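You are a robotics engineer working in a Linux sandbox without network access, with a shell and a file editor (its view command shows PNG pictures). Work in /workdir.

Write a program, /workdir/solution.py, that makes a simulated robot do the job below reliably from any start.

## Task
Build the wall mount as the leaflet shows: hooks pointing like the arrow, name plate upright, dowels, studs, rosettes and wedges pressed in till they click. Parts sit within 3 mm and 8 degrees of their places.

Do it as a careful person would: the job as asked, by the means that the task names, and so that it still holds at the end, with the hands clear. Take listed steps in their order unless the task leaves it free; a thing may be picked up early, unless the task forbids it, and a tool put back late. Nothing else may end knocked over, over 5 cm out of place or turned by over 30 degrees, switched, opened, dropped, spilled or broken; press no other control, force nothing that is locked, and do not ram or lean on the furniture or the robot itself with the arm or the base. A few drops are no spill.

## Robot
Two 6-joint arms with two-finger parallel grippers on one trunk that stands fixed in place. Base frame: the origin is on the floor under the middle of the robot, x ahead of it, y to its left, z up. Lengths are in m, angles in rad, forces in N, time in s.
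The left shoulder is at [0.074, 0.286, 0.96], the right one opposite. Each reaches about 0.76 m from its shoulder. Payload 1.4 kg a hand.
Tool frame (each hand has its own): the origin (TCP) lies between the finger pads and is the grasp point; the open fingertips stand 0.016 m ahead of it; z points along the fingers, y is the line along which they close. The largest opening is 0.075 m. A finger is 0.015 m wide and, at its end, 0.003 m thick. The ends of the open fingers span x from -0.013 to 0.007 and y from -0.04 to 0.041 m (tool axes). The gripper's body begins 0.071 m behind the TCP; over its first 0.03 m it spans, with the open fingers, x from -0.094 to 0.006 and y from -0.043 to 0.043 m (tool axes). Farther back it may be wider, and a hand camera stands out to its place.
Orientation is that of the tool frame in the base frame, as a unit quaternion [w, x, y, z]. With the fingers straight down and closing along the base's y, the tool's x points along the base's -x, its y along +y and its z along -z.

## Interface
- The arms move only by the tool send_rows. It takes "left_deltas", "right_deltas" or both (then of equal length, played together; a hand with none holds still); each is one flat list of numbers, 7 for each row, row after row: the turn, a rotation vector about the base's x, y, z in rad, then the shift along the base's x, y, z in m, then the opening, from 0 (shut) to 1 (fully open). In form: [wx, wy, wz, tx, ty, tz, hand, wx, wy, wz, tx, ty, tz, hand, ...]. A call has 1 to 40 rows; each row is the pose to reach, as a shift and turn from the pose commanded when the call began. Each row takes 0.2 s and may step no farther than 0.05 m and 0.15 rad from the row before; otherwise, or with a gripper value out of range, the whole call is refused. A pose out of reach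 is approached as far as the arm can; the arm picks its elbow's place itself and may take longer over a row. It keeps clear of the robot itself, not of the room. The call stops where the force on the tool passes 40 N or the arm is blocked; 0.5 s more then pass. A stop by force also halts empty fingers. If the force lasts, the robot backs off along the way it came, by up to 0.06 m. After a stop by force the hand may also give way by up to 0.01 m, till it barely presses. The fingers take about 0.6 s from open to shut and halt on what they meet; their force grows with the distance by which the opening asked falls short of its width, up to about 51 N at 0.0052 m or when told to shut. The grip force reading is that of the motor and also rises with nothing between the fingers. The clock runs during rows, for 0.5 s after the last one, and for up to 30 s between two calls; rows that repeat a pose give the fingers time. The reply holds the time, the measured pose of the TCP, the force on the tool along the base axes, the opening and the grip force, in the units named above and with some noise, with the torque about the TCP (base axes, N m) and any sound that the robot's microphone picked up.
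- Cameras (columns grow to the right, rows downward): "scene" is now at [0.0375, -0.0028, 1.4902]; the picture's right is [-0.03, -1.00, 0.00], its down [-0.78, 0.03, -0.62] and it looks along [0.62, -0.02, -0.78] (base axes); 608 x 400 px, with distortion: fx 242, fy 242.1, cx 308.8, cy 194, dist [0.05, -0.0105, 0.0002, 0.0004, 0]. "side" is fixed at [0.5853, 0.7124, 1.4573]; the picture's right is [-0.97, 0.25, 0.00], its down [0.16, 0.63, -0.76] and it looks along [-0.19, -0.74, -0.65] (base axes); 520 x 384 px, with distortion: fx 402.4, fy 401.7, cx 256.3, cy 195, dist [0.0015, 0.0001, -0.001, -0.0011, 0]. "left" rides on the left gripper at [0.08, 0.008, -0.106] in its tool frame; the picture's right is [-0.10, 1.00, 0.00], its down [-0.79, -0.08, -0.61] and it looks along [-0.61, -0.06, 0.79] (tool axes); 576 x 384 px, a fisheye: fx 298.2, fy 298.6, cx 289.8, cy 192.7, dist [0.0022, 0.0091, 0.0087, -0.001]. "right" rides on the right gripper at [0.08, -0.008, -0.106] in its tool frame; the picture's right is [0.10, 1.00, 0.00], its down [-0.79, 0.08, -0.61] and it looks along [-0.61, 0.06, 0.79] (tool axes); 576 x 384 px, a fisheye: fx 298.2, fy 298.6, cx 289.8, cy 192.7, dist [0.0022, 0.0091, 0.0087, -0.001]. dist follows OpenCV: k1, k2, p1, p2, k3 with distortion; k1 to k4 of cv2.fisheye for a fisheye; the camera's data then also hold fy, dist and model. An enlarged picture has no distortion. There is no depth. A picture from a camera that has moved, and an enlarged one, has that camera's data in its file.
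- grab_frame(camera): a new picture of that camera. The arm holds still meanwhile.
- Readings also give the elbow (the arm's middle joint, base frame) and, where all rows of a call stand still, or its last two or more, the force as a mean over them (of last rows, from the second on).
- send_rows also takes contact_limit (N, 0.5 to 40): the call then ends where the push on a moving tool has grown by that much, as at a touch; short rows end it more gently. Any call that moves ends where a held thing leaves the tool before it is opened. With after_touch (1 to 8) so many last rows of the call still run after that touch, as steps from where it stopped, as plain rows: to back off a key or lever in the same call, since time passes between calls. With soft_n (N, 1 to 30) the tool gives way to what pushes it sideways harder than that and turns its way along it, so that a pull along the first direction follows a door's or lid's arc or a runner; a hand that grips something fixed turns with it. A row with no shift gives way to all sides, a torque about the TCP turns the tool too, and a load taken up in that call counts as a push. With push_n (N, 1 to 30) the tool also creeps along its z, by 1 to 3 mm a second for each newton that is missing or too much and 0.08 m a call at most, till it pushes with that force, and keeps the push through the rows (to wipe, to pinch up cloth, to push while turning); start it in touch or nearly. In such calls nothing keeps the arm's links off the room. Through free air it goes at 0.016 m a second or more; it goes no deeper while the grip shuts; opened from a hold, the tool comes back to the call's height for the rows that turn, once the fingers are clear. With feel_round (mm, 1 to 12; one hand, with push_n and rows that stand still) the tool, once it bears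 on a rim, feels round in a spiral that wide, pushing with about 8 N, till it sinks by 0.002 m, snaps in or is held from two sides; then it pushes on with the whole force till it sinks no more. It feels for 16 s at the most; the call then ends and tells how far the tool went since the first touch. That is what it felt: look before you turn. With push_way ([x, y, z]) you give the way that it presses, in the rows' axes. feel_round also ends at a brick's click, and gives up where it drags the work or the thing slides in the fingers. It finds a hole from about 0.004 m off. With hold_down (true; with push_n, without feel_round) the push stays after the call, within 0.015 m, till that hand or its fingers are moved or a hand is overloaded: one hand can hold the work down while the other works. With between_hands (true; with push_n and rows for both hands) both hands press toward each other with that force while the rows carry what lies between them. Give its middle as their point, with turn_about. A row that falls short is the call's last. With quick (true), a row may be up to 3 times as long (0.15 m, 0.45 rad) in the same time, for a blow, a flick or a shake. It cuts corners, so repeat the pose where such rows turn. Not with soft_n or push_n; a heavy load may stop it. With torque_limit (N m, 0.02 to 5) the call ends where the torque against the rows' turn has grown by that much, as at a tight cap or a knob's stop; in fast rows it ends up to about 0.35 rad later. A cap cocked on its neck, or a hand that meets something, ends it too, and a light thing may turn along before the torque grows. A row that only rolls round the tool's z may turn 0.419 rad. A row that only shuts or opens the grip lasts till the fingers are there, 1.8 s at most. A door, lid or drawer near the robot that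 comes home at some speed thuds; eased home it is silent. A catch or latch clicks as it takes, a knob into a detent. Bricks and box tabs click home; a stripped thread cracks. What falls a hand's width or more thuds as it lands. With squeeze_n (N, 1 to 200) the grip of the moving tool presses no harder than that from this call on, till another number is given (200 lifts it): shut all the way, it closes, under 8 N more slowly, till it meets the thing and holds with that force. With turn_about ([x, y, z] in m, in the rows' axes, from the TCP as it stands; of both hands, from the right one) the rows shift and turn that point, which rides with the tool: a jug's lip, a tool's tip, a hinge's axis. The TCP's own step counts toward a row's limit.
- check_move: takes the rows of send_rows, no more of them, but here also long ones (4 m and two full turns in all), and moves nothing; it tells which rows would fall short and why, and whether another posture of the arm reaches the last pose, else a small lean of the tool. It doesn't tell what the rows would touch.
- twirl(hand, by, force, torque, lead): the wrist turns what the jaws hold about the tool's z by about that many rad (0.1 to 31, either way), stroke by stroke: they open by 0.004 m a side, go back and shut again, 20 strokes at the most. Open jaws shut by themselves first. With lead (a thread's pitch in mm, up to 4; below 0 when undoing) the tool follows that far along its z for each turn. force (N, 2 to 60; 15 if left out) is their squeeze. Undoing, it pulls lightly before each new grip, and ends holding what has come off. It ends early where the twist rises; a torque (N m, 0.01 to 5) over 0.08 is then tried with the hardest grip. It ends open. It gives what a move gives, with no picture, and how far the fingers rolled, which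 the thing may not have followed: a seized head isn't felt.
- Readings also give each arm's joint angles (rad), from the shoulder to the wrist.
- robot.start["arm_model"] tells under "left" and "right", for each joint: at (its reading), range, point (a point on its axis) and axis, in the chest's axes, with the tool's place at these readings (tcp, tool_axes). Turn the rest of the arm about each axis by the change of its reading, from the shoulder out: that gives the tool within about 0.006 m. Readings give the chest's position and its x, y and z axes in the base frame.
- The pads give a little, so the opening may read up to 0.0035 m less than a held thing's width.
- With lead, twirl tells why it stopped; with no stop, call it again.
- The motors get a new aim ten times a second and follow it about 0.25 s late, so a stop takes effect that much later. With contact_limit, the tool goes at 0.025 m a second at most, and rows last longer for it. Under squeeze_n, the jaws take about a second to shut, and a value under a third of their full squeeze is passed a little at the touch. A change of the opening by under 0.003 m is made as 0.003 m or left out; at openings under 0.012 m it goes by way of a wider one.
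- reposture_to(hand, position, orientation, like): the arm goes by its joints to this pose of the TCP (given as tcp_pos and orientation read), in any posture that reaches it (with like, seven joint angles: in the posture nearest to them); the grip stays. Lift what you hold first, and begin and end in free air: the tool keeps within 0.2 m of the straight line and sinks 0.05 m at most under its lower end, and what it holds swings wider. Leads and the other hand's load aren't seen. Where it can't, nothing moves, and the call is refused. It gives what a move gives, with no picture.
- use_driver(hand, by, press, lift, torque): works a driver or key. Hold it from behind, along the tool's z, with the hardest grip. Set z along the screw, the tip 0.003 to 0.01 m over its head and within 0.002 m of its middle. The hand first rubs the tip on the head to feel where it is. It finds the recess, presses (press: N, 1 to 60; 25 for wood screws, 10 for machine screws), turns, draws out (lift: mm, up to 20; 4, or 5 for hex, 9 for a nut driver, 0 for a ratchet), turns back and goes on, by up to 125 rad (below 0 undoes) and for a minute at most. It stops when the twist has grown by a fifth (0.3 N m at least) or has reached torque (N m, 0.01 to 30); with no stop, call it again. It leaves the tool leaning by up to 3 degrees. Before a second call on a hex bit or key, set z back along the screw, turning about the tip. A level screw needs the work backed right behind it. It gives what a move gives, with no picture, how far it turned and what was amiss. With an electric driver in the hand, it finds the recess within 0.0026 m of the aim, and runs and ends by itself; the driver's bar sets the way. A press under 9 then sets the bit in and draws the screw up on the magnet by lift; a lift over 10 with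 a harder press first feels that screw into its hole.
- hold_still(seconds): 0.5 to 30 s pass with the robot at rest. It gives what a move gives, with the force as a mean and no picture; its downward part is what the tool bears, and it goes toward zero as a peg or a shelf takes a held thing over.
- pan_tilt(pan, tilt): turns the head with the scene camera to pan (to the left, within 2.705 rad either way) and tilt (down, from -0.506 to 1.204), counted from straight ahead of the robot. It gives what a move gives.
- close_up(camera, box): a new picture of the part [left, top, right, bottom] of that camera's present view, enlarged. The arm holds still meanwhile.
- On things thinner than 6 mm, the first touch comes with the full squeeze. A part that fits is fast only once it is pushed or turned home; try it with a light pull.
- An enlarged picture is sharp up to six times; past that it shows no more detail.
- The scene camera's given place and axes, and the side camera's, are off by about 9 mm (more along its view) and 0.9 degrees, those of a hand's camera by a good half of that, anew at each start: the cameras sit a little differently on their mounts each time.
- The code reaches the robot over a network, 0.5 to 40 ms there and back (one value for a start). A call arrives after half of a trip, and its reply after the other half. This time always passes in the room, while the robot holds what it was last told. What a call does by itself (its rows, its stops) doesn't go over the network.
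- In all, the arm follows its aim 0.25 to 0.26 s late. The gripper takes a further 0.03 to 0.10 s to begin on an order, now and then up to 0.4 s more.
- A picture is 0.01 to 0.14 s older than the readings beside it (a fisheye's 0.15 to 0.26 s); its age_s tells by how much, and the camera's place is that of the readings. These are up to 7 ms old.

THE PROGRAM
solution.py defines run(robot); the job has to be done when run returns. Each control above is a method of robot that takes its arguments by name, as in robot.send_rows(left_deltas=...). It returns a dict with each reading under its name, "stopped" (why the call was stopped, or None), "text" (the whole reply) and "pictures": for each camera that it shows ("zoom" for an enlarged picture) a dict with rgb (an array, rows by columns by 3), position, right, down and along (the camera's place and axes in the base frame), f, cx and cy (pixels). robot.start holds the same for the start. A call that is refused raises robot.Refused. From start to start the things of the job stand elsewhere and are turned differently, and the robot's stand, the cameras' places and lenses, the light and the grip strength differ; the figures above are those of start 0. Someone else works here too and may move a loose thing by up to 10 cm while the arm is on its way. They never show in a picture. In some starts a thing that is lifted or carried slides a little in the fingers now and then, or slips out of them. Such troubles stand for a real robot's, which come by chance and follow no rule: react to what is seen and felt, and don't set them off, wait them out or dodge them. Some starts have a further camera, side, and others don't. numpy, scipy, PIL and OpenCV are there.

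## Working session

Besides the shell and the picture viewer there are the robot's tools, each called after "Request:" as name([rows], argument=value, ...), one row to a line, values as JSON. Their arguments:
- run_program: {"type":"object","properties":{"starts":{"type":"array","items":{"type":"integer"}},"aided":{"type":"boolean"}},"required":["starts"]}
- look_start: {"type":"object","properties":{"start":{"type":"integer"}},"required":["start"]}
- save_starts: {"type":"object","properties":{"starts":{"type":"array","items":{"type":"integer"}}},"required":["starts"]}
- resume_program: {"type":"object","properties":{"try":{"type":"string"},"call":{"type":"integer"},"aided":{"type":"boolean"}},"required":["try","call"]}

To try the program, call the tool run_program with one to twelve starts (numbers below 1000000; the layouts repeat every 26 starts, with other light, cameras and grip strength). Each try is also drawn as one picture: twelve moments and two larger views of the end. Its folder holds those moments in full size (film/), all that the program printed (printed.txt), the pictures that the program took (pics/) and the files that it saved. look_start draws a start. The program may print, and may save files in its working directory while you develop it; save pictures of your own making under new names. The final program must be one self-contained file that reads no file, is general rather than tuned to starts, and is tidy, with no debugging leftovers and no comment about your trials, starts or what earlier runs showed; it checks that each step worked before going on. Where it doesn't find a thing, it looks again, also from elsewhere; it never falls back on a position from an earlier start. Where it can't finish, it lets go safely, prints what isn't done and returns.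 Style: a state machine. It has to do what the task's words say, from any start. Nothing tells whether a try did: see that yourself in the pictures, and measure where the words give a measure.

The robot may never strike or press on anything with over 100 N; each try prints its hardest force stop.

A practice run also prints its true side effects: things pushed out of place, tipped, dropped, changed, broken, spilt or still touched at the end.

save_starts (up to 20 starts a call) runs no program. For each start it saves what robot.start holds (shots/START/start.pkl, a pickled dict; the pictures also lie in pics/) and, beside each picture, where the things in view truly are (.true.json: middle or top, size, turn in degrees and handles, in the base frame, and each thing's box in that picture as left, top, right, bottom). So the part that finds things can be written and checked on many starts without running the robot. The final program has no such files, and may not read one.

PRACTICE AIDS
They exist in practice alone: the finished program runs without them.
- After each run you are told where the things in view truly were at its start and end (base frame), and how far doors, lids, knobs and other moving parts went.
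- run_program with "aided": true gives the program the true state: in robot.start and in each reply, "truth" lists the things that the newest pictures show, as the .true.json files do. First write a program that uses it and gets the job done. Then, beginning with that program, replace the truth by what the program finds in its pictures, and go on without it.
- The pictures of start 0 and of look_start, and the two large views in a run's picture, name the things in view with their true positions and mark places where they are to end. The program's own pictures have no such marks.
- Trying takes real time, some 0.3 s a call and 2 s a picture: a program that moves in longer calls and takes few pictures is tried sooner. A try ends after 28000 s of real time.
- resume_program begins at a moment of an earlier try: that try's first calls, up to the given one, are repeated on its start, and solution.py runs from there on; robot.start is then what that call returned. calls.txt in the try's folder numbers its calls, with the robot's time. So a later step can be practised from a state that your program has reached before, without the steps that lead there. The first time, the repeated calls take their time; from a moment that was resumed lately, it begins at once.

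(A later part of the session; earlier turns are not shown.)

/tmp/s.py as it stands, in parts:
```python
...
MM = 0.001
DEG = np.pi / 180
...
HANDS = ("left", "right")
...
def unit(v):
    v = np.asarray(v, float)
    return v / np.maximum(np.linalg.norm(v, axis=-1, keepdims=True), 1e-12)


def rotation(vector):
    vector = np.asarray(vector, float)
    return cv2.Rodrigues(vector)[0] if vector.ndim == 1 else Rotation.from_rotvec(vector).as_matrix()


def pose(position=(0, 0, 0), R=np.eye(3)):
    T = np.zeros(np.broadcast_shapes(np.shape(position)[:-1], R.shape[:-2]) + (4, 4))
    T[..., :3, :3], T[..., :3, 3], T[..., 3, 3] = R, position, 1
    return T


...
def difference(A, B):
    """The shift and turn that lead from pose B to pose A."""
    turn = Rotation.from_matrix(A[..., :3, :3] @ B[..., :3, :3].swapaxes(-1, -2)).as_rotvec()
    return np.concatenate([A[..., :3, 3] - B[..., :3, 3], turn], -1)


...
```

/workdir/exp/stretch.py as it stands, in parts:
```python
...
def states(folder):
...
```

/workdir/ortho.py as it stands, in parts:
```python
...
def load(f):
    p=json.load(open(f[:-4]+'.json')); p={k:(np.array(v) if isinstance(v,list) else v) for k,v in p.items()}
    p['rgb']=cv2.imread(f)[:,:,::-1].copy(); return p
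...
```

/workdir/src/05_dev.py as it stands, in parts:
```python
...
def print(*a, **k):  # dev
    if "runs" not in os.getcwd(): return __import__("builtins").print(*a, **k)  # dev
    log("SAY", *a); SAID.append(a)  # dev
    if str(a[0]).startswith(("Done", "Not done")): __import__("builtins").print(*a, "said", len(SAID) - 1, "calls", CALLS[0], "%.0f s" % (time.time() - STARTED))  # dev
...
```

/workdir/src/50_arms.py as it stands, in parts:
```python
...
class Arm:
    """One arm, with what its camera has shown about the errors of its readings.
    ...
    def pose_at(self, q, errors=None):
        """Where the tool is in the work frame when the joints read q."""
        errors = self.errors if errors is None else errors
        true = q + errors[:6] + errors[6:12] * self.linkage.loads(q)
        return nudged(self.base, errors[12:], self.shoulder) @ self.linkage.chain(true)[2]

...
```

```bash
cd /workdir; cat > exp/radial.py <<'E'
from lib import *
import glob
from stretch import states
for folder in sorted(glob.glob('/workdir/runs/01[89]_start*')):
    for d in states(folder): last=d
    for h,k in zip(HANDS,last['arms']):
        arm=Arm(h); arm.__dict__.update(k)
        out=[]
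        for q,T in arm.sightings:
            if q[2]<0.72:
                T=arm.base@T; d=difference(T,arm.pose_at(q)); r=unit((T[:3,3]-arm.shoulder)*(1,1,0))
                out.append((q[2],d[:3]@r*1000))
        out.sort()
        print(folder[-7:],h[0],'e',(arm.errors[:6]/DEG).round(1),'give4 %.2f'%(arm.errors[9]/DEG),'foot',(arm.errors[12:15]*1000).round(0),' '.join('%.2f:%.1f'%o for o in out[::max(len(out)//5,1)][:6]))
E
./py exp/radial.py
```

```text
start52 l e [-0.6  0.3  0.  -0.4 -0.5 -0. ] give4 0.19 foot [5. 2. 1.] 0.54:0.0 0.58:0.1 0.66:-0.1 0.69:-0.3 0.71:-0.3
start52 r e [ 0.1  0.5  0.1  1.1 -0.4 -3.1] give4 0.31 foot [18.  5.  1.] 0.58:-0.9 0.64:-1.0
start54 l e [ 0.4  0.3  0.   2.3 -0.9  2.7] give4 0.22 foot [ 23.  12. -14.] 0.56:-3.5 0.66:-2.4 0.68:-2.2 0.69:0.4 0.70:-2.1 0.71:-0.9
start54 r e [-0.9  0.1 -0.2  3.5 -1.5  1.8] give4 0.26 foot [ 21.   5. -14.] 0.63:-2.1 0.72:-1.6
start58 l e [ 0.9  0.3 -0.4  1.8  3.4 -1.8] give4 0.44 foot [ 3. -2.  5.] 0.61:-1.3 0.65:-2.0 0.66:-1.9 0.68:-2.5 0.68:-1.8
start58 r e [ 0.2  0.4  0.7 -1.3  1.  -0.7] give4 0.30 foot [-7.  5. 11.] 0.61:-0.2 0.62:-0.7 0.65:-0.3 0.66:-0.1 0.67:-0.4
start60 l e [-0.9  0.4  0.4  0.3 -1.   3.7] give4 0.30 foot [-8.  5. 17.] 0.59:-0.2 0.63:-0.2 0.65:-0.4 0.65:-0.2 0.70:0.4
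start60 r e [ 0.4  0.4 -0.1  0.9 -1.5  0.2] give4 0.39 foot [ 3. -0. 16.] 0.53:0.4 0.62:-0.4 0.66:0.5 0.67:-2.6 0.67:-0.0 0.70:-2.4
start61 l e [-0.3  0.1  0.1  0.9  0.3 -1.1] give4 0.26 foot [-5. -3. -2.] 0.65:-0.2
start61 r e [-0.1  0.4 -0.8  5.7 -2.   0.1] give4 0.29 foot [15. -6. -8.] 0.62:-3.8 0.63:-0.2 0.67:-2.0 0.68:-0.8 0.70:-1.1 0.70:-2.8
start66 l e [ 1.1  0.2  0.1  0.6  4.  -4.8] give4 0.55 foot [ -2. -21.  -2.] 
start66 r e [ 0.2 -0.   0.3  1.2  0.8 -4.5] give4 0.44 foot [ -1. -10.  -4.] 0.55:-1.2
start97 l e [-0.  -0.4 -0.5  1.8  1.6  4.3] give4 0.25 foot [  8. -14.   3.] 0.62:-0.1 0.62:-0.5 0.65:-0.4 0.65:-0.4 0.69:-0.4 0.71:-0.3
start97 r e [ 0.8 -0.   0.   2.3  1.2  2.4] give4 0.43 foot [ 16. -15.   3.] 0.70:-0.8 0.70:0.2 0.71:-0.8 0.71:-0.6
start53 l e [-1.   0.1  0.1  2.9 -0.6  1.6] give4 0.32 foot [ 23.  -4. -19.] 0.65:-0.9
start53 r e [ 0.6  0.6 -0.2  1.1 -0.9 -0.7] give4 0.20 foot [ 22.  -5. -19.] 0.67:1.0 0.67:1.1 0.71:0.0 0.72:-0.0
start55 l e [-0.2 -0.1 -0.2 -0.9 -1.2  1.6] give4 0.30 foot [ 3.  3. 15.] 0.64:-0.2 0.69:-0.1
start55 r e [-0.6 -0.2 -0.1 -1.2 -1.9 -0. ] give4 0.35 foot [-0. -1. 14.] 0.70:-0.3
start56 l e [-0.5  0.5  0.   3.3 -1.3 -0.5] give4 0.26 foot [17.  4. -2.] 0.53:-3.6 0.62:-2.3 0.67:-2.0 0.69:-1.9 0.70:-1.7
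start56 r e [ 0.3  0.4 -0.2  2.  -0.7  0.1] give4 0.34 foot [14.  0. -3.] 0.63:-0.4 0.72:-0.2
start57 l e [ 0.2  0.1  0.  -1.2 -0.8 -2.1] give4 0.31 foot [-1. 20.  2.] 0.48:-0.3 0.55:-0.0 0.63:0.1 0.69:-0.1 0.72:-1.3
start57 r e [-1.1  0.5 -0.1 -2.8 -2.9 -2.2] give4 0.20 foot [-13.  19.   3.] 0.52:-0.8 0.58:-0.1 0.67:-0.8
start59 l e [ 0.3  0.1 -0.7  2.8 -1.7 -2.4] give4 0.35 foot [ 13.  -4. -13.] 0.53:-3.7 0.57:-0.9 0.59:-0.9 0.61:-0.5 0.62:-1.0 0.71:0.5
start59 r e [-1.  -0.  -0.1 -0.3 -2.1  2. ] give4 0.20 foot [ -4. -10.  -9.] 0.65:0.2 0.66:0.1 0.67:-0.0 0.69:0.1 0.69:-0.1 0.70:-0.7
start62 l e [ 0.7 -0.4 -0.4  3.9  0.2 -0.6] give4 0.41 foot [ 23. -14. -17.] 0.46:-9.7 0.58:-5.1 0.65:-2.0 0.68:-0.6 0.71:-2.3
start62 r e [-0.3  0.1 -0.1  4.2  1.2 -2.3] give4 0.24 foot [ 18. -10. -18.] 0.69:-1.9 0.70:-2.2
```

```bash
cd /workdir; cat > exp/armfit3.py <<'E'
from lib import *
import glob
from stretch import states
data=[]
for folder in sorted(glob.glob('/workdir/runs/01[89]_start*')):
    for d in states(folder): last=d
    for h,k in zip(HANDS,last['arms']):
        arm=Arm(h); arm.__dict__.update(k); data.append((folder[-7:],h,arm.base,arm.sightings))
pickle.dump(data,open('/workdir/v/sightings.pkl','wb'))
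E
./py exp/armfit3.py; cat > exp/armfit4.py <<'E'
from lib import *
data=pickle.load(open('/workdir/v/sightings.pkl','rb'))
noise=np.repeat([0.7*MM,0.15*DEG],3)
def model_a(arm,q,e,x): return arm.pose_at(q,e)
def model_d(arm,q,e,x):
    # orientation from offsets; position mixes by share s
    T=arm.pose_at(q,e); e2=e.copy(); e2[3:6]=0; U=arm.pose_at(q,e2); T=T.copy(); T[...,:3,3]=U[...,:3,3]+ (T[...,:3,3]-U[...,:3,3])*(x[0]*0.5); return T
def model_t(arm,q,e,x):
    T=arm.pose_at(q,e); return T@pose(x[:3]*5*MM,rotation(x[3:6]*3*DEG))
def model_b(arm,q,e,x):
    T=arm.pose_at(q,e).copy(); T[...,:3,:3]=rotation(x[3:6]*3*DEG)@T[...,:3,:3]; return T
for name,h,base,S in data[::2]+data[1::4]:
    arm=Arm(h); arm.base=base
    q,seen=map(np.array,zip(*S)); ok=q[:,2]>0.72; q,seen=q[ok],seen[ok]
    out=[]
    for m in (model_a,model_d,model_t,model_b):
        def misfit(x):
            off=difference(base@seen,m(arm,q,arm.USUAL+x[:18]*arm.SPREAD,x[18:]))/noise
            return np.r_[(off/(1+(off/3)**2)**0.25).ravel(),x]
        r=least_squares(misfit,np.zeros(24),max_nfev=15); e=arm.USUAL+r.x[:18]*arm.SPREAD
        off=difference(base@seen,m(arm,q,e,r.x[18:]))
        out.append('%4.0f %.2f %.2f'%(r.cost,np.sqrt((off[:,:3]**2).mean())*1000,np.sqrt((off[:,3:]**2).mean())/DEG)+(' s=%.2f'%(r.x[18]*.5) if m is model_d else ' '+str((r.x[21:]*3).round(1)) if m is not model_a else ' e4=%.1f'%(e[3]/DEG)))
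    print(name,h[0],len(q),' | '.join(out))
E
./py exp/armfit4.py
```

```text
start52 l 43   69 0.57 0.11 e4=-0.4 |   70 0.56 0.11 s=0.67 |   52 0.51 0.09 [ 0.1 -0.2 -0. ] |   68 0.56 0.11 [-0.1 -0.1 -0.1]
start54 l 87  258 0.80 0.15 e4=2.2 |  254 0.79 0.14 s=1.09 |  204 0.75 0.12 [ 0.1 -0.2 -1.4] |  253 0.79 0.15 [-0.  -0.1  0.1]
start58 l 87  286 0.71 0.18 e4=1.5 |  287 0.71 0.18 s=1.03 |  143 0.57 0.11 [ 0.1 -0.3  1. ] |  282 0.70 0.18 [ 0.  -0.2 -0.1]
start60 l 95  236 0.71 0.14 e4=0.3 |  238 0.71 0.14 s=1.01 |  179 0.64 0.12 [-0.1 -0.2 -2. ] |  236 0.71 0.14 [-0. -0.  0.]
start61 l 91  226 0.75 0.13 e4=0.9 |  227 0.75 0.13 s=1.06 |  191 0.71 0.11 [ 0.1 -0.2  0.6] |  225 0.74 0.13 [-0.  -0.1 -0. ]
start66 l 72  196 0.67 0.15 e4=0.6 |  197 0.67 0.15 s=0.99 |  125 0.60 0.10 [ 0.1 -0.2  2.6] |  194 0.66 0.15 [-0.  -0.2 -0.1]
start97 l 62  127 0.66 0.11 e4=1.7 |  126 0.65 0.11 s=0.93 |  101 0.58 0.10 [ 0.1 -0.1 -2.4] |  122 0.66 0.11 [-0.2 -0.1 -0. ]
start53 l 81  218 0.76 0.14 e4=2.9 |  218 0.75 0.14 s=1.04 |  170 0.70 0.11 [ 0.  -0.2 -0.9] |  213 0.75 0.13 [-0.1 -0.1 -0.1]
start55 l 62  148 0.72 0.13 e4=-0.9 |  150 0.71 0.13 s=1.06 |  103 0.61 0.10 [ 0.1 -0.1 -0.9] |  139 0.69 0.12 [ 0.  -0.2 -0.3]
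start56 l 77  214 0.82 0.14 e4=3.1 |  210 0.81 0.13 s=1.09 |  150 0.68 0.10 [-0.  -0.2  0.3] |  208 0.80 0.13 [-0.2 -0.1  0.1]
start57 l 117  290 0.73 0.14 e4=-1.3 |  291 0.73 0.14 s=0.99 |  247 0.66 0.13 [ 0.1 -0.1  1.1] |  287 0.72 0.14 [-0.  -0.1  0. ]
start59 l 45  113 0.78 0.12 e4=2.5 |  113 0.78 0.12 s=1.06 |   94 0.74 0.10 [ 0.1 -0.2  1.3] |  111 0.77 0.12 [-0.1 -0.  -0. ]
start62 l 108  358 0.90 0.16 e4=3.7 |  354 0.89 0.16 s=1.06 |  297 0.84 0.13 [ 0.  -0.2  0.4] |  355 0.89 0.16 [-0.1 -0.1  0. ]
start52 r 102  288 0.79 0.15 e4=1.1 |  290 0.79 0.15 s=1.01 |  200 0.67 0.12 [ 0.1 -0.2 -1.7] |  284 0.78 0.14 [-0.  -0.2  0.1]
start58 r 73  147 0.60 0.13 e4=-1.3 |  149 0.60 0.13 s=0.97 |  115 0.58 0.10 [ 0.1 -0.2 -0.4] |  146 0.59 0.13 [ 0.  -0.1 -0.1]
start61 r 70  234 1.11 0.11 e4=5.5 |  223 1.06 0.10 s=1.08 |  224 1.07 0.11 [ 0.  -0.1  0.1] |  233 1.11 0.11 [ 0.1 -0.  -0. ]
start97 r 94  223 0.80 0.11 e4=2.2 |  220 0.78 0.11 s=1.09 |  186 0.71 0.10 [ 0.  -0.1  1.3] |  219 0.79 0.11 [-0.  -0.1  0.1]
start55 r 116  314 0.67 0.16 e4=-1.2 |  316 0.67 0.16 s=1.01 |  195 0.59 0.11 [ 0.1 -0.2 -0. ] |  311 0.67 0.16 [-0.1 -0.1 -0. ]
start57 r 54   98 0.62 0.11 e4=-2.8 |   99 0.61 0.10 s=0.97 |   90 0.59 0.10 [ 0.1 -0.1 -1.2] |   97 0.61 0.10 [-0.1 -0.1  0.1]
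start62 r 108  369 0.93 0.16 e4=4.1 |  338 0.87 0.15 s=1.14 |  298 0.88 0.13 [-0.  -0.3 -1.3] |  350 0.91 0.15 [ 0.  -0.4  0.2]
```

```bash
cd /workdir; W=170 ./lg 019_start62 'NR>=570 && NR<=606 {print NR": "$0}' | grep -v "^[0-9]*: == .*XX"; echo; W=170 ./lg 019_start53 'NR>=226 && NR<=242 {print NR": "$0}';  echo; W=170 ./lg 019_start57 'NR>=231 && NR<=246 {print NR": "$0}'; echo; W=170 ./lg 019_start59 'NR>=214 && NR<=232 || NR>=416 && NR<=432 {print NR": "$0}'
```

```text
570: == ENTER rosette 1701 s, cpu 149, 460 MB
571: held [0.0 0.1 -0.0 | -0.3 0.0 0.0] 0.857 0.985 still at [  0.3 135.4  11.2] axis [-0.6 -0. ]
572: == PUSH rosette 1710 s, cpu 149, 460 MB
573:   #665 t929 left 15 {'contact_limit': 31} at [ -0.9 134.   37.7] F [-0.1, -0.4, 1.5] gap 26.5/58 heard: snap
574: == RELEASE rosette 1725 s, cpu 149, 460 MB
575: placed rosette clicked
576: == SURVEY rosette 1728 s, cpu 149, 460 MB
577: tray at [0.0 0.0 -0.0 | 0.0 0.0 -0.0] 0.761
578: == PLAN None 1741 s, cpu 153, 460 MB
579: route hook 1.105 [(0, [44.0, 75.0, 19.0], 1.0)]
580: plan left 1.105 width 19.0 ('+20/-19', 7.0, array([-188. ,  211.3,    0. ])) ('+20/-0', 7.0, array([44.4, 75. , 19. ])) grip [-6.624  0.    45.891]
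581: == APPROACH hook 1744 s, cpu 154, 460 MB
582: refit hook [0.3 -0.3 0.1 | -0.2 0.0 0.8] 0.536 at [-187.7  211.     0.1]
583: refit hook [0.2 0.1 0.1 | 0.0 -0.3 -0.1] 0.77 at [-187.5  211.1    0.2]
584: == GRASP hook 1758 s, cpu 156, 460 MB
585: miss [-1.9 0.1 2.2 | -0.1 0.0 0.2]
586: miss [-1.3 -0.5 -0.9 | -0.1 0.2 0.2]
587: miss [-0.4 -0.1 0.5 | 0.1 -0.1 -0.2]
588: == CARRY hook 1772 s, cpu 157, 460 MB
589: == ALIGN hook 1779 s, cpu 157, 460 MB
590: held [-0.5 -0.3 0.6 | 0.2 -0.7 -0.0] 0.86 0.979 still at [44.8 76.5 42.9] axis [-0.5  0.1]
591: guide batten [0.3 0.7 0.2 | -0.1 -0.0 -0.2] 91 0.914
592: miss [1.6 0.9 6.9 | -0.1 -0.5 -0.3]
593: held [-0.2 -0.1 0.4 | 0.2 -0.3 0.2] 0.712 0.979 moved at [41.  73.9 35.3] axis [0.  0.2]
594: guide batten [0.7 0.7 0.2 | -0.1 -0.0 -0.2] 103 0.86
595: miss [-2.6 -1.7 -0.7 | -0.2 0.0 -0.1]
596: held [-0.1 -0.0 0.1 | -0.0 -0.1 -0.1] 0.691 0.979 still at [43.1 75.7 35. ] axis [ 0.  -0.3]
597: miss [-0.5 0.1 -1.0 | 0.3 0.0 0.0]
598: == ENTER hook 1794 s, cpu 158, 460 MB
599: held [0.0 0.0 -0.0 | -0.0 0.1 -0.1] 0.698 0.544 still at [43.3 76.1 19.8] axis [-0.1 -0.3]
600: == PUSH hook 1802 s, cpu 158, 460 MB
601: held [0.1 0.0 -0.1 | -0.1 0.1 0.0] 0.649 0.598 still at [46.9 75.4 22.6] axis [-0.5  0.2]
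602: SAY push: the hook stops short
603: == RECOVER hook 1808 s, cpu 158, 460 MB
604: release at [-160.   -0.    0.] +19/0 False
605: == CARRY hook 1810 s, cpu 159, 460 MB
606: == ALIGN hook 1816 s, cpu 159, 460 MB

226: == ALIGN plate 756 s, cpu 76, 452 MB
227: held [-0.7 0.3 0.8 | -0.1 -0.2 0.1] 0.883 0.988 still at [ 0.1 -0.  35.3] axis [ 0.2 -0.3]
228: miss [0.1 -0.0 15.1 | 0.3 0.2 -0.2]
229: held [-0.2 0.0 0.2 | -0.2 -0.1 0.1] 0.905 0.988 still at [-0.8 -0.2 19.9] axis [ 0.2 -0.2]
230: miss [-0.8 -0.2 -0.3 | 0.2 0.2 0.1]
231: held [-0.0 0.0 0.0 | 0.1 -0.0 -0.0] 0.9 0.987 still at [-0.9  0.  18.8] axis [0.3 0.1]
232: miss [-0.9 0.0 -1.4 | -0.1 0.3 0.1]
233: held [-0.0 0.0 0.0 | 0.0 -0.0 -0.0] 0.865 0.988 still at [ 0.4 -0.8 19.6] axis [0.  0.1]
234: miss [0.4 -0.8 -0.6 | -0.1 0.0 -0.1]
235: == ENTER plate 780 s, cpu 78, 452 MB
236: == RELEASE plate 780 s, cpu 78, 452 MB
237: == CHECK plate 781 s, cpu 78, 452 MB
238: label 0.145 0.0
239: refit plate [0.1 -0.0 -1.3 | 0.3 0.2 0.0] 0.844 at [ 0.4 -0.8 18.2]
240: SAY The plate is off its place.
241: == SURVEY plate 785 s, cpu 78, 452 MB
242: tray at [-0.1 0.1 -0.0 | -0.0 0.0 0.0] 0.782

231: miss [-0.8 0.4 0.5 | -0.2 -0.0 -0.0]
232: == CARRY plate 793 s, cpu 77, 445 MB
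233: == ALIGN plate 800 s, cpu 77, 445 MB
234: held [-0.6 0.1 0.1 | -0.2 0.3 0.0] 0.82 0.99 still at [-0.4 -1.  34.5] axis [-0.1 -0.7]
235: miss [-0.4 -1.0 14.3 | 0.7 -0.1 0.5]
236: held [0.1 0.0 0.1 | 0.1 -0.1 -0.1] 0.917 0.481 still at [-0.2  0.9 19.6] axis [-0.  -0.2]
237: miss [-0.2 0.9 -0.6 | 0.2 -0.0 -0.1]
238: held [-0.0 -0.0 0.0 | 0.1 0.0 0.0] 0.918 0.481 moved at [-0.2  0.1 19.5] axis [ 0.1 -0.1]
239: miss [-0.2 0.1 -0.7 | 0.1 0.1 0.1]
240: == ENTER plate 820 s, cpu 77, 445 MB
241: == RELEASE plate 820 s, cpu 77, 445 MB
242: == CHECK plate 823 s, cpu 77, 445 MB
243: label 0.101 0.0
244: refit plate [0.4 0.2 -0.9 | -0.2 0.0 0.0] 0.845 at [ 0.2  0.3 18.5]
245: SAY The plate is off its place.
246: == SURVEY plate 826 s, cpu 77, 445 MB

214: == PLAN None 736 s, cpu 78, 458 MB
215: route plate 1.174 [(1, [0.0, 0.0, 19.0], 1.0)]
216: plan right 1.174 width 32.0 ('-10/127', 7.0, array([-158. ,  -28. ,    0.1])) ('-10/-90', 7.0, array([ 0.,  0., 19.])) grip [ -0.    -13.617  19.202]
217: == APPROACH plate 737 s, cpu 79, 458 MB
218: label 0.188 0.0
219: refit plate [-0.3 0.1 -0.6 | -0.1 -0.5 0.2] 0.453 at [-158.4  -27.9   -0.6]
220: SAY The plate is not where it was taken to be.
221: confirm rosette [-192.1     78.907   13.051] None False
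222: confirm rosette [ -85.075 -342.319   12.062] None False
223: confirm stud [-142.805  234.034   15.002] None False
224: confirm wedge [-145.073 -378.2     18.   ] None False
225: confirm wedge [ -74.998 -378.236   18.   ] None False
226: confirm wedge [  -4.98  -378.247   18.   ] None False
227: confirm wedge [  65.07  -378.239   18.   ] None False
228: confirm hook [-62.121 333.944  35.009] None False
229: confirm hook [ 53.288 363.036  35.037] None False
230: confirm hook [-177.498  418.044   35.014] None False
231: confirm hook [107.113 374.858  35.008] None False
232: label 0.232
416: == SURVEY hook 1315 s, cpu 120, 462 MB
417: tray at [0.3 0.1 0.0 | -0.0 0.0 -0.0] 0.716
418: == PLAN None 1324 s, cpu 123, 462 MB
419: route hook 1.789 [(0, [44.0, -75.0, 19.0], 1.0)]
420: plan left 1.789 width 19.0 ('+60/59', 7.0, array([ 49.2, 356.2,   0. ])) ('+60/-0', 7.0, array([ 44.4, -75. ,  19. ])) grip [-12.075  -0.     52.085]
421: == APPROACH hook 1325 s, cpu 123, 462 MB
422: refit hook [1.3 1.1 -0.1 | 0.2 -0.3 -1.5] 0.652 at [ 50.5 357.3  -0.1]
423: refit hook [-2.7 -3.1 0.2 | 0.2 0.1 0.9] 0.667 at [ 47.8 354.2   0.1]
424: SAY approach: the hook has moved
425: == RECOVER hook 1339 s, cpu 124, 462 MB
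426: == SURVEY hook 1339 s, cpu 124, 462 MB
427: tray at [0.3 0.1 0.0 | -0.0 0.0 -0.0] 0.716
428: == PLAN None 1348 s, cpu 127, 462 MB
429: route hook 1.879 [(0, [44.0, -75.0, 19.0], 1.0)]
430: plan left 1.879 width 19.0 ('+61/58', 7.0, array([ 47.8, 354.2,   0.1])) ('+60/-0', 7.0, array([ 44.4, -75. ,  19. ])) grip [-12.075   0.     63.085]
431: == APPROACH hook 1348 s, cpu 127, 462 MB
432: refit hook [0.5 1.6 0.2 | -0.3 0.3 -0.0] 0.608 at [ 48.3 355.8   0.2]
```

```bash
cd /workdir; n=$(grep -n "hook stops short" runs/019_start62/log.txt | cut -d: -f1); sed -n "$((n-34)),$((n))p" runs/019_start62/log.txt | cut -c1-200; cat exp/prismfit.py | head -70
```

```text
look left False 286 0.839 [1.3 0.7 -0.6 | -0.2 -0.2 -0.1]
  #689 close_up left
held [-0.5 -0.3 0.6 | 0.2 -0.7 -0.0] 0.86 0.979 still at [44.8 76.5 42.9] axis [-0.5  0.1]
guide batten [0.3 0.7 0.2 | -0.1 -0.0 -0.2] 91 0.914
miss [1.6 0.9 6.9 | -0.1 -0.5 -0.3]
  #690 t968 left 11 {'contact_limit': 12} at [34.  75.2 82.8] F [1.5, -1.4, 0.7] gap 18.2/58
     lag [1.4 -0.2 0.8 | 0.2 -0.3 -0.2]
  #691 grab_frame left
look left False 275 0.756 [-0.7 -1.8 0.3 | 0.1 -0.0 -0.1]
  #692 close_up left
held [-0.2 -0.1 0.4 | 0.2 -0.3 0.2] 0.712 0.979 moved at [41.  73.9 35.3] axis [0.  0.2]
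guide batten [0.7 0.7 0.2 | -0.1 -0.0 -0.2] 103 0.86
miss [-2.6 -1.7 -0.7 | -0.2 0.0 -0.1]
  #693 t972 left 11 {'contact_limit': 12} at [36.  76.6 82.7] F [1.4, -0.9, 0.9] gap 18.2/58
     lag [1.5 -0.4 1.5 | -0.2 -0.3 -0.1]
  #694 grab_frame left
look left False 276 0.777 [-0.1 -0.1 -0.1 | -0.0 0.0 0.0]
  #695 close_up left
held [-0.1 -0.0 0.1 | -0.0 -0.1 -0.1] 0.691 0.979 still at [43.1 75.7 35. ] axis [ 0.  -0.3]
miss [-0.5 0.1 -1.0 | 0.3 0.0 0.0]
== ENTER hook 1794 s, cpu 158, 460 MB
  #696 t975 left 14 {'contact_limit': 12} at [36.2 76.4 67. ] F [1.4, -1.1, -0.1] gap 18.2/58
     lag [1.2 -0.2 0.2 | -0.2 -0.3 -0.2]
  #697 grab_frame left
look left False 241 0.836 [-0.1 0.6 0.5 | -0.0 -0.2 -0.1]
  #698 close_up left
held [0.0 0.0 -0.0 | -0.0 0.1 -0.1] 0.698 0.544 still at [43.3 76.1 19.8] axis [-0.1 -0.3]
== PUSH hook 1802 s, cpu 158, 460 MB
  #699 t978 left 8 {'contact_limit': 16} at [39.5 76.6 69.4] F [-2.3, 1.0, -1.2] gap 18.2/58
     lag [-0.2 -0.1 -1.4 | 0.0 -0.1 -0.1]
  #700 grab_frame left
look left False 242 0.775 [-0.2 0.2 0.7 | -0.0 -0.5 -0.1]
  #701 close_up left
held [0.1 0.0 -0.1 | -0.1 0.1 0.0] 0.649 0.598 still at [46.9 75.4 22.6] axis [-0.5  0.2]
SAY push: the hook stops short
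from lib import *
def prism_fit(ds,make,p0,names=None,reaches=(1.5,1,.6,.5,.4,.4)):
    p0=np.array(p0,float);p=p0.copy();Ts=[d.T0 for d in ds]
    for reach in reaches:
        sh=make(p);dE=[]
        for f in range(len(p)):
            e=np.zeros(len(p));e[f]=1e-3;E=make(p+e).edges
            if E.shape!=sh.edges.shape: e=-e;E=make(p+e).edges
            dE.append((E[:,:3]-sh.edges[:,:3])/e[f])
        tree=cKDTree(sh.edges[:,:3]);rows=[];rhs=[];n=len(ds)*6+len(p)
        for k,d in enumerate(ds):
            d.view.faint=.07
            line=outline(d.view,sh,Ts[k],d.hid);s=d.view.scale_at(apply(Ts[k],sh.middle));m=EdgeMatch(d.view,line,max(2,reach*MM*s))
            aim,w=m.nearest(np.zeros(len(m.pixels)),.6);loc=apply(inverse(Ts[k]),line.points);j=tree.query(loc)[1];J=np.zeros((len(j),n))
            for c in range(6):
                e=np.zeros(6);e[c]=1e-5;J[:,k*6+c]=m.offsets(d.view.project(apply(nudged(Ts[k],e,apply(Ts[k],sh.middle)),loc)))/1e-5
            for f in range(len(p)): J[:,len(ds)*6+f]=m.offsets(d.view.project(apply(Ts[k],loc+dE[f][j]*.01)))/.01
            sw=np.sqrt(w)/max(.5,.15*MM*s);rows.append(J*sw[:,None]);rhs.append(aim*sw)
            ray=unit(apply(Ts[k],sh.middle)-d.view.eye);R=np.zeros((7,n));R[0,k*6:k*6+3]=ray/(d.sd*MM);R[1:,k*6:k*6+6]=np.diag([100]*3+[5]*3)
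            rows.append(R);rhs.append(np.r_[-(apply(Ts[k],sh.middle)-apply(d.T0,sh.middle))@ray/(d.sd*MM),np.zeros(6)])
            d.w=w.mean();d.rms=np.sqrt((w*aim**2).sum()/w.sum())/s/MM
        R=np.zeros((len(p),n));R[:,len(ds)*6:]=np.eye(len(p))*.7;rows.append(R);rhs.append((p0-p)*.7)
        A=np.vstack(rows);x=np.linalg.lstsq(A,np.concatenate(rhs),rcond=None)[0]
        Ts=[nudged(T,x[k*6:k*6+6],apply(T,sh.middle)) for k,T in enumerate(Ts)];p=p+x[len(ds)*6:]
    print(p.round(2),np.sqrt(np.diag(np.linalg.inv(A.T@A)))[len(ds)*6:].round(2),sep='\n')
    for d,T in zip(ds,Ts):
        d.T1=T;ray=unit(apply(T,sh.middle)-d.view.eye);print(d.run,d.call,d.sd,'depth %.2f'%((apply(T,sh.middle)-apply(d.T0,sh.middle))@ray*1000),short(difference(T,d.T0)),'%.2f %.2f'%(d.w,d.rms))
    return sh
def plate(p):
    shape = Shape(2 * MM);p=p*MM
    shape.add_prism(rectangle(0, 0, p[0], p[1]), 0, p[2]);shape.add_rim(rectangle(0, 0, p[3], p[4]), p[2]+p[7], bright=-1)
    for y in (-1,1): shape.add_hole(0, y*p[5], p[2], p[6])
    return shape
def batten(p):
    shape = Shape(3 * MM);p=p*MM
    shape.add_prism(rectangle(0, 0, p[0], p[1]), 0, p[2])
    for side in (-1, 1):
        shape.add_hole(side * p[3], 0, p[2], p[4]);shape.add_slot(rectangle(side * p[5], 0, p[6], p[7]), p[2])
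    return shape
if __name__=='__main__':
  for name,make,p0 in (('plate',plate,[32,86,9,24.8,45,31,7.4,0]),('batten',batten,[186,40,14,79,13.4,41,32.8,20.3])):
    ds=[]
    for run in ['012_start15','012_start19','012_start11']:
        F=fits(run,kind=name)
        for d in [d for d in F if d.tag=='held' and (name=='batten' or 'zoom' in picfiles(run)[d.shot])][:3]+[d for d in F if d.tag=='refit'][:4]:
            opened(d);d.T0=d.T;d.sd=3 if d.tag=='held' else .4;ds.append(d)
    prism_fit(ds,make,p0)
```

```bash
cd /workdir; cat src/20_shapes.py; sed -n 95,224p src/30_views.py
```

```text
# ---------------------------------------------------------------- shapes

class Solid:
    """A convex piece, for lines of sight and for collisions."""

    def __init__(self, corners):
        hull = ConvexHull(corners)
        self.corners = np.asarray(corners)[hull.vertices]
        self.planes = np.unique(hull.equations.round(6), axis=0)
        self.centre = (self.corners.min(0) + self.corners.max(0)) / 2
        self.radius = np.linalg.norm(self.corners - self.centre, axis=1).max()

    def skin(self, spacing):
        """Points that cover the surface."""
        seams, faces = [], []
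        for a, b, c in self.corners[ConvexHull(self.corners).simplices]:
            count = int(np.linalg.norm([a - b, b - c, c - a], axis=1).max() / spacing * 2) + 1
            u, v = np.triu_indices(count + 1)
            points = a + np.outer(u / count, b - a) + np.outer(1 - v / count, c - a)
            seams.append(points[(u == 0) | (v == count) | (u == v)])
            faces.append(points)
        points = np.vstack([self.corners, *seams, *faces])
        return points[np.unique((points / spacing).round(), axis=0, return_index=True)[1]]

    def covers(self, points, inset):
        """Whether any of the points lies over or under this upright piece, that far in from its sides."""
        sides = self.planes[np.abs(self.planes[:, 2]) < 0.5]
        return (points @ sides[:, :3].T + sides[:, 3] < -inset).all(1).any()

    def hides(self, eye, points, grow):
        """Which of the points lie behind this piece, seen from the eye."""
        rays = points - eye
        share = np.clip(rays @ (self.centre - eye) / (rays * rays).sum(1), 0, 1)
        near = np.linalg.norm(eye + share[:, None] * rays - self.centre, axis=1) < self.radius + 2 * max(grow, 0)
        hidden = np.zeros(len(points), bool)
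        if near.any():
            outside = self.planes[:, :3] @ eye + self.planes[:, 3] - grow
            rate = rays[near] @ self.planes[:, :3].T
            cut = -outside / np.where(np.abs(rate) < 1e-12, 1e-12, rate)
            enter = np.where(rate < 0, cut, 0).max(1, initial=0)
            leave = np.where(rate >= 0, cut, 1).min(1, initial=1)
            hidden[near] = enter < leave
        return hidden


class Shape:
    """A rigid thing: convex pieces, the mouths of its holes, points on its edges, and rings of its turned surfaces.

    An edge sample holds its place, its direction, the normals of the two faces that meet there,
    whether it shows only as a contour, and whether the first face is known to be the brighter.
    All edges are rounded with one radius.
    """

    def __init__(self, spacing, rounding=0.0):
        self.spacing, self.rounding = spacing, rounding
        self.solids = []
        self.mouths = []
        self.edges = np.zeros((0, 14))
        self.rings = np.zeros((0, 4))

    def corners(self):
        return np.vstack([solid.corners for solid in self.solids])

    def middle(self):
        return (self.corners.min(0) + self.corners.max(0)) / 2

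    def size(self):
        return np.linalg.norm(np.ptp(self.corners, axis=0))

    def skin(self):
        points = np.vstack([solid.skin(self.spacing + MM) for solid in self.solids])
        for mouth in self.mouths:
            points = points[~((points > mouth.min(0)) & (points < mouth.max(0)))[:, :2].all(1)]
        return np.vstack([points, self.edges[:, :3]]) if self.mouths else points

    def add_edge(self, a, b, first, second, smooth=False, bright=0):
        count = max(1, round(np.linalg.norm(b - a) / self.spacing + 0.01))
        points = a + (np.arange(count)[:, None] + 0.5) / count * (b - a)
        rest = np.r_[unit(b - a), first, second, smooth, bright]
        self.edges = np.vstack([self.edges, np.c_[points, np.tile(rest, (count, 1))]])

    def add_circle(self, centre, radius, first, second, smooth=False, bright=0):
        """A circular edge; the faces' normals are given as (radial, axial)."""
        count = max(12, round(2 * np.pi * radius / self.spacing))
        angle = np.arange(count) * 2 * np.pi / count
        radial = np.c_[np.cos(angle), np.sin(angle), np.zeros(count)]
        ways = [np.cross(EZ, radial), radial * first[0] + EZ * first[1], radial * second[0] + EZ * second[1]]
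        self.edges = np.vstack([self.edges, np.column_stack(
            [centre + radial * radius, *ways, np.full(count, smooth), np.full(count, bright)])])

    def add_hole(self, x, y, z, diameter):
        self.add_circle(np.array([x, y, z]), diameter / 2, (0, 1), (-1, 0), bright=1)
        self.mouths.append(drum(x, y, diameter / 2, [z]))

    def add_slot(self, corners, z):
        self.add_rim(corners, z, bright=0)
        self.mouths.append(np.c_[corners, np.full(len(corners), z)])

    def add_rim(self, corners, z, bright=1):
        """The border of a recess or a mark in a top face; corners run anticlockwise."""
        corners = np.c_[corners, np.full(len(corners), z)]
        for a, b in zip(corners, np.roll(corners, -1, 0)):
            self.add_edge(a, b, EZ, np.cross(EZ, unit(b - a)), bright=bright)

    def add_prism(self, corners, low, high, T=np.eye(4), pieces=None, top_only=False, bright=0):
        """An anticlockwise polygon raised from low to high; pieces lists its convex parts' corners."""
        corners = np.asarray(corners, float)
        top, foot = (apply(T, np.c_[corners, np.full(len(corners), z)]) for z in (high, low))
        up = T[:3, 2]
        sides = np.cross(unit(np.roll(top, -1, 0) - top), up)
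        for i, side in enumerate(sides):
            j = (i + 1) % len(corners)
            self.add_edge(top[i], top[j], up, side, bright=bright)
            if not top_only:
                self.add_edge(foot[i], foot[j], -up, side)
                self.add_edge(foot[j], top[j], side, sides[j], smooth=side @ sides[j] > 0.8)
        for piece in [range(len(corners))] if pieces is None else pieces:
            self.solids.append(Solid(np.vstack([top[list(piece)], foot[list(piece)]])))

    def add_frame(self, outer, inner, height):
        """Four walls between two rectangles."""
        self.add_prism(outer, 0, height, pieces=[], top_only=True, bright=1)
        self.add_rim(inner, height)
        for i in range(4):
            wall = (outer[i - 1], outer[i], inner[i], inner[i - 1])
            self.solids.append(Solid([(x, y, z) for x, y in wall for z in (0, height)]))

    def add_turned(self, profile, rounded=False):
        """A convex turned piece about z, by (radius, z) from the foot up. If rounded, only its ends have creases."""
        profile = np.asarray(profile, float)
        steps = np.diff(profile, axis=0)
        normals = np.vstack([(0, -1), unit(np.c_[steps[:, 1], -steps[:, 0]]), (0, 1)])
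        for (radius, z), below, above in zip(profile, normals, normals[1:]):
            if radius > 0:
                self.add_circle(EZ * z, radius, above, below, smooth=rounded and profile[0, 1] < z < profile[-1, 1])
        for start, step, normal in zip(profile, steps, normals[1:]):
            count = max(1, round(np.linalg.norm(step) / self.spacing))
            places = start + (np.arange(count)[:, None] + 0.5) / count * step
            self.rings = np.vstack([self.rings, np.c_[places, np.tile(normal, (count, 1))]])
        self.solids.append(Solid(np.vstack([drum(0, 0, radius, [z]) for radius, z in profile])))

    def hides(self, eye, points, grow):
        hidden = np.zeros(len(points), bool)
        for solid in self.solids:
            hidden |= solid.hides(eye, points, grow)
        return hidden

    def seen_from(self, eye):
        """The edges and contours that face the eye: places, outward directions, contour flags, brightness hints."""
        points, along, first, second = (self.edges[:, k:k + 3] for k in (0, 3, 6, 9))
        rays = unit(eye - points)
        a, b = (first * rays).sum(1), (second * rays).sum(1)
        contour = a * b < 0
        shown = contour | ((self.edges[:, 12] == 0) & (a > 0) & (b > 0))
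        shown &= np.abs((along * rays).sum(1)) < 0.95
        out = unit(np.cross(along, rays))
        away = np.where((contour & (self.edges[:, 13] == 0))[:, None], first + second, second - first * 1e-3)
        away = np.where(self.edges[:, 13:] != 0, second - (second * rays).sum(1, keepdims=True) * rays, away)
        out *= np.where((out * away).sum(1) < 0, -1, 1)[:, None]
        if self.rounding:
            inward = (first + second) / (1 + (first * second).sum(1, keepdims=True))
            points = points + self.rounding * (np.where(contour[:, None], out, unit(inward)) - inward)
        found = [np.c_[points, out, contour, self.edges[:, 13]][shown]]
        radius, z, radial, axial = self.rings.T
        cosine = (radial * radius + axial * (z - eye[2])) / (radial * np.hypot(eye[0], eye[1]) + 1e-12)
        has = np.abs(cosine) < 1
        for side in (-1, 1):
            angle = np.arctan2(eye[1], eye[0]) + side * np.arccos(cosine[has])
            way = np.c_[np.cos(angle), np.sin(angle), np.zeros(len(angle))]
            found.append(np.c_[way * radius[has, None] + EZ * z[has, None],
                               way * radial[has, None] + EZ * axial[has, None],
                               np.ones(len(angle)), np.zeros(len(angle))])
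        found = np.vstack(found)
        return found[~self.hides(eye, found[:, :3], -0.15 * MM - self.rounding / 2)]


def rectangle(x, y, length, width):
    return np.array([(-1, -1), (1, -1), (1, 1), (-1, 1)]) * (length / 2, width / 2) + (x, y)


def box_corners(x, y, z):
    return np.array(list(itertools.product(x, y, z)), float)


def drum(x, y, radius, heights):
    angles = np.arange(16) * np.pi / 8
    return np.array([(x + radius * np.cos(a), y + radius * np.sin(a), z) for a in angles for z in heights])
        rgb[inside > depth] = np.minimum(piece[inside > depth] * gain, 255)
        depth = np.maximum(depth, inside)
    return View({"rgb": rgb, "f": eye[2] / grain, "cx": (ys[1] - eye[1]) / grain + 0.5,
                 "cy": (xs[1] - eye[0]) / grain + 0.5, "position": eye, "right": -EY, "down": -EX, "along": -EZ})


def outline(view, shape, T, others=(), grow=0.5 * MM):
    """The edges of a shape at pose T that the view shows past the other (shape, pose) pairs."""
    seen = shape.seen_from(apply(inverse(T), view.eye))
    points, out = apply(T, seen[:, :3]), seen[:, 3:6] @ T[:3, :3].T
    keep = view.holds(view.project(points))
    for other, place in others:
        back = inverse(place)
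        keep[keep] = ~other.hides(apply(back, view.eye), apply(back, points[keep]), grow)
    return Outline(points[keep], out[keep], seen[keep, 6] > 0, seen[keep, 7])


def share_shown(view, shape, T, others):
    """The share of a shape's edges that the view shows past the others."""
    return len(outline(view, shape, T, others).points) / len(shape.seen_from(apply(inverse(T), view.eye)))


class EdgeMatch:
    """For each point of an outline, the steps in the picture that lie across it within some pixels."""

    def __init__(self, view, line, reach):
        self.view, self.line, self.reach = view, line, reach
        self.pixels = view.project(line.points)
        rays = unit(line.points - view.eye)
        along = unit(view.project(line.points + np.cross(rays, line.out) * 1e-4) - self.pixels)
        across = np.c_[-along[:, 1], along[:, 0]]
        outward = view.project(line.points + line.out * 1e-4) - self.pixels
        self.across = across * np.where((across * outward).sum(1) < 0, -1, 1)[:, None]
        stride = max(1, round(reach / 8))
        count = int(np.ceil(reach / stride)) + 2
        offsets = np.arange(-count, count + 1) * stride
        places = (self.pixels[:, None, None] + self.across[:, None, None] * offsets[:, None, None]
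                  + along[:, None, None] * np.array([-1.0, 0, 1])[:, None] * stride)
        colours = sample(view.blurred(0.6 * stride), places).mean(2)
        slope = colours[:, 2:] - colours[:, :-2]
        size = np.linalg.norm(slope, axis=2)
        before, here, after = size[:, :-2], size[:, 1:-1], size[:, 2:]
        peak = (here > before) & (here >= after)
        peak &= line.bright[:, None] * slope[:, 1:-1, :2].sum(2) <= 0
        self.places = offsets[2:-2] + stride * np.where(
            peak, 0.5 * (before - after) / np.minimum(before - 2 * here + after, -1e-6), 0)
        contrast = here / (np.linalg.norm(colours[:, 2:-2], axis=2) + 0.02)
        self.strength = np.where(peak, contrast ** 2 / (contrast ** 2 + view.faint ** 2), 0)

    def offsets(self, pixels):
        return ((pixels - self.pixels) * self.across).sum(1)

    def nearest(self, offsets, spread):
        """The best step for each point that now lies at these offsets, and how much it counts."""
        weight = self.strength / (1 + ((self.places - offsets[:, None]) / (spread * self.reach)) ** 2) ** 2
        rows, best = np.arange(len(weight)), weight.argmax(1)
        return self.places[rows, best], weight[rows, best]


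def fit_edges(matches, locate, prior, spreads, start=None):
    """Finds the parameters for which locate(match, parameters) puts the outlines on their steps.

    prior holds the parameters' standard deviations; spreads are the tolerances of the rounds, as shares of
    the reach. Returns the parameters, their information and each point's support.
    """
    x = np.zeros(len(prior)) if start is None else start.copy()
    base = [m.offsets(locate(m, x)) for m in matches]
    slopes = np.vstack([np.column_stack([(m.offsets(locate(m, x + step)) - b) / step.sum()
                                         for step in np.diag(prior * 0.01)]) for m, b in zip(matches, base)])
    reaches = np.concatenate([np.full(len(m.pixels), m.reach) for m in matches])
    for spread in spreads:
        offsets = [m.offsets(locate(m, x)) for m in matches]
        aims, weights = map(np.concatenate, zip(*[m.nearest(o, spread) for m, o in zip(matches, offsets)]))
        trust = weights / (spread * reaches) ** 2
        information = slopes.T @ (slopes * trust[:, None])
        pull = slopes.T @ (trust * (aims - np.concatenate(offsets)))
        x = x + np.linalg.solve(information + np.diag(prior ** -2.0), pull - x / prior ** 2)
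    return x, information, weights


def locate_camera(views, shape, others=(), reaches=(8, 3), shift=0.02, turn=0.1):
    """Corrects the common pose of some views by a shape that stands at the origin."""
    start = views[0].pose
    prior = np.repeat([shift, turn], 3)
    x = np.zeros(6)
    for reach in reaches:
        lines = [outline(view, shape, np.eye(4), others, 1.5 * MM) for view in views]
        if min(len(line.points) for line in lines) < 8:
            return np.zeros((6, 6)), np.zeros(1)
        matches = [EdgeMatch(view, line, reach) for view, line in zip(views, lines)]
        x, information, weights = fit_edges(
            matches, lambda m, step: m.view.project(m.line.points, nudged(start, step)), prior,
            np.geomspace(0.8, max(0.9 / reach, 0.25), 6), x)
        for view in views:
            view.pose = nudged(start, x)
    return information, weights


def fit_pose(views, shape, T, freedom, others=(), reaches=(4 * MM, 1.5 * MM), swell=1e-6):
    """Moves a shape onto its edges in the views. The rows of freedom are the shifts and turns that it is likely to need;
    swell is how much larger or smaller it may seem all round. Returns the pose and the edges' support."""
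    x, weights = np.zeros(len(freedom) + 1), np.zeros(1)
    pivot = apply(T, shape.middle)

    def locate(match, step):
        points = apply(nudged(T, step[1:] @ freedom, pivot) @ back, match.line.points)
        return match.view.project(points + match.line.out * match.line.contour[:, None] * step[0] * swell)

    for reach in reaches:
        now = nudged(T, x[1:] @ freedom, pivot)
        pixels = [max(2.0, reach * view.scale_at(pivot)) for view in views]
        lines = [outline(view, shape, now, others) for view in views]
        matches = [EdgeMatch(view, line, p) for view, line, p in zip(views, lines, pixels) if len(line.points) >= 8]
        if not matches:
            return T, np.zeros(1)
        back = inverse(now)
        x, _, weights = fit_edges(matches, locate, np.ones(len(x)), np.geomspace(0.8, 0.35, 5), x)
    return nudged(T, x[1:] @ freedom, pivot), weights


def search(score, spread, rounds=8, count=150):
    """The parameters with the best score, by drawing samples and narrowing in on the best of them."""
    random = np.random.default_rng(0)
    mean, covariance = np.zeros(len(spread)), np.diag(spread ** 2)
    for _ in range(rounds):
        tries = random.multivariate_normal(mean, covariance, count, method="cholesky")
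        scores = np.array([score(x) - 0.01 * ((x / spread) ** 2).sum() for x in tries])
        best = tries[np.argsort(-scores)[:count // 8]]
        mean, covariance = best.mean(0), 0.7 * np.cov(best.T) + 0.15 * covariance
    return mean, score(mean)
```

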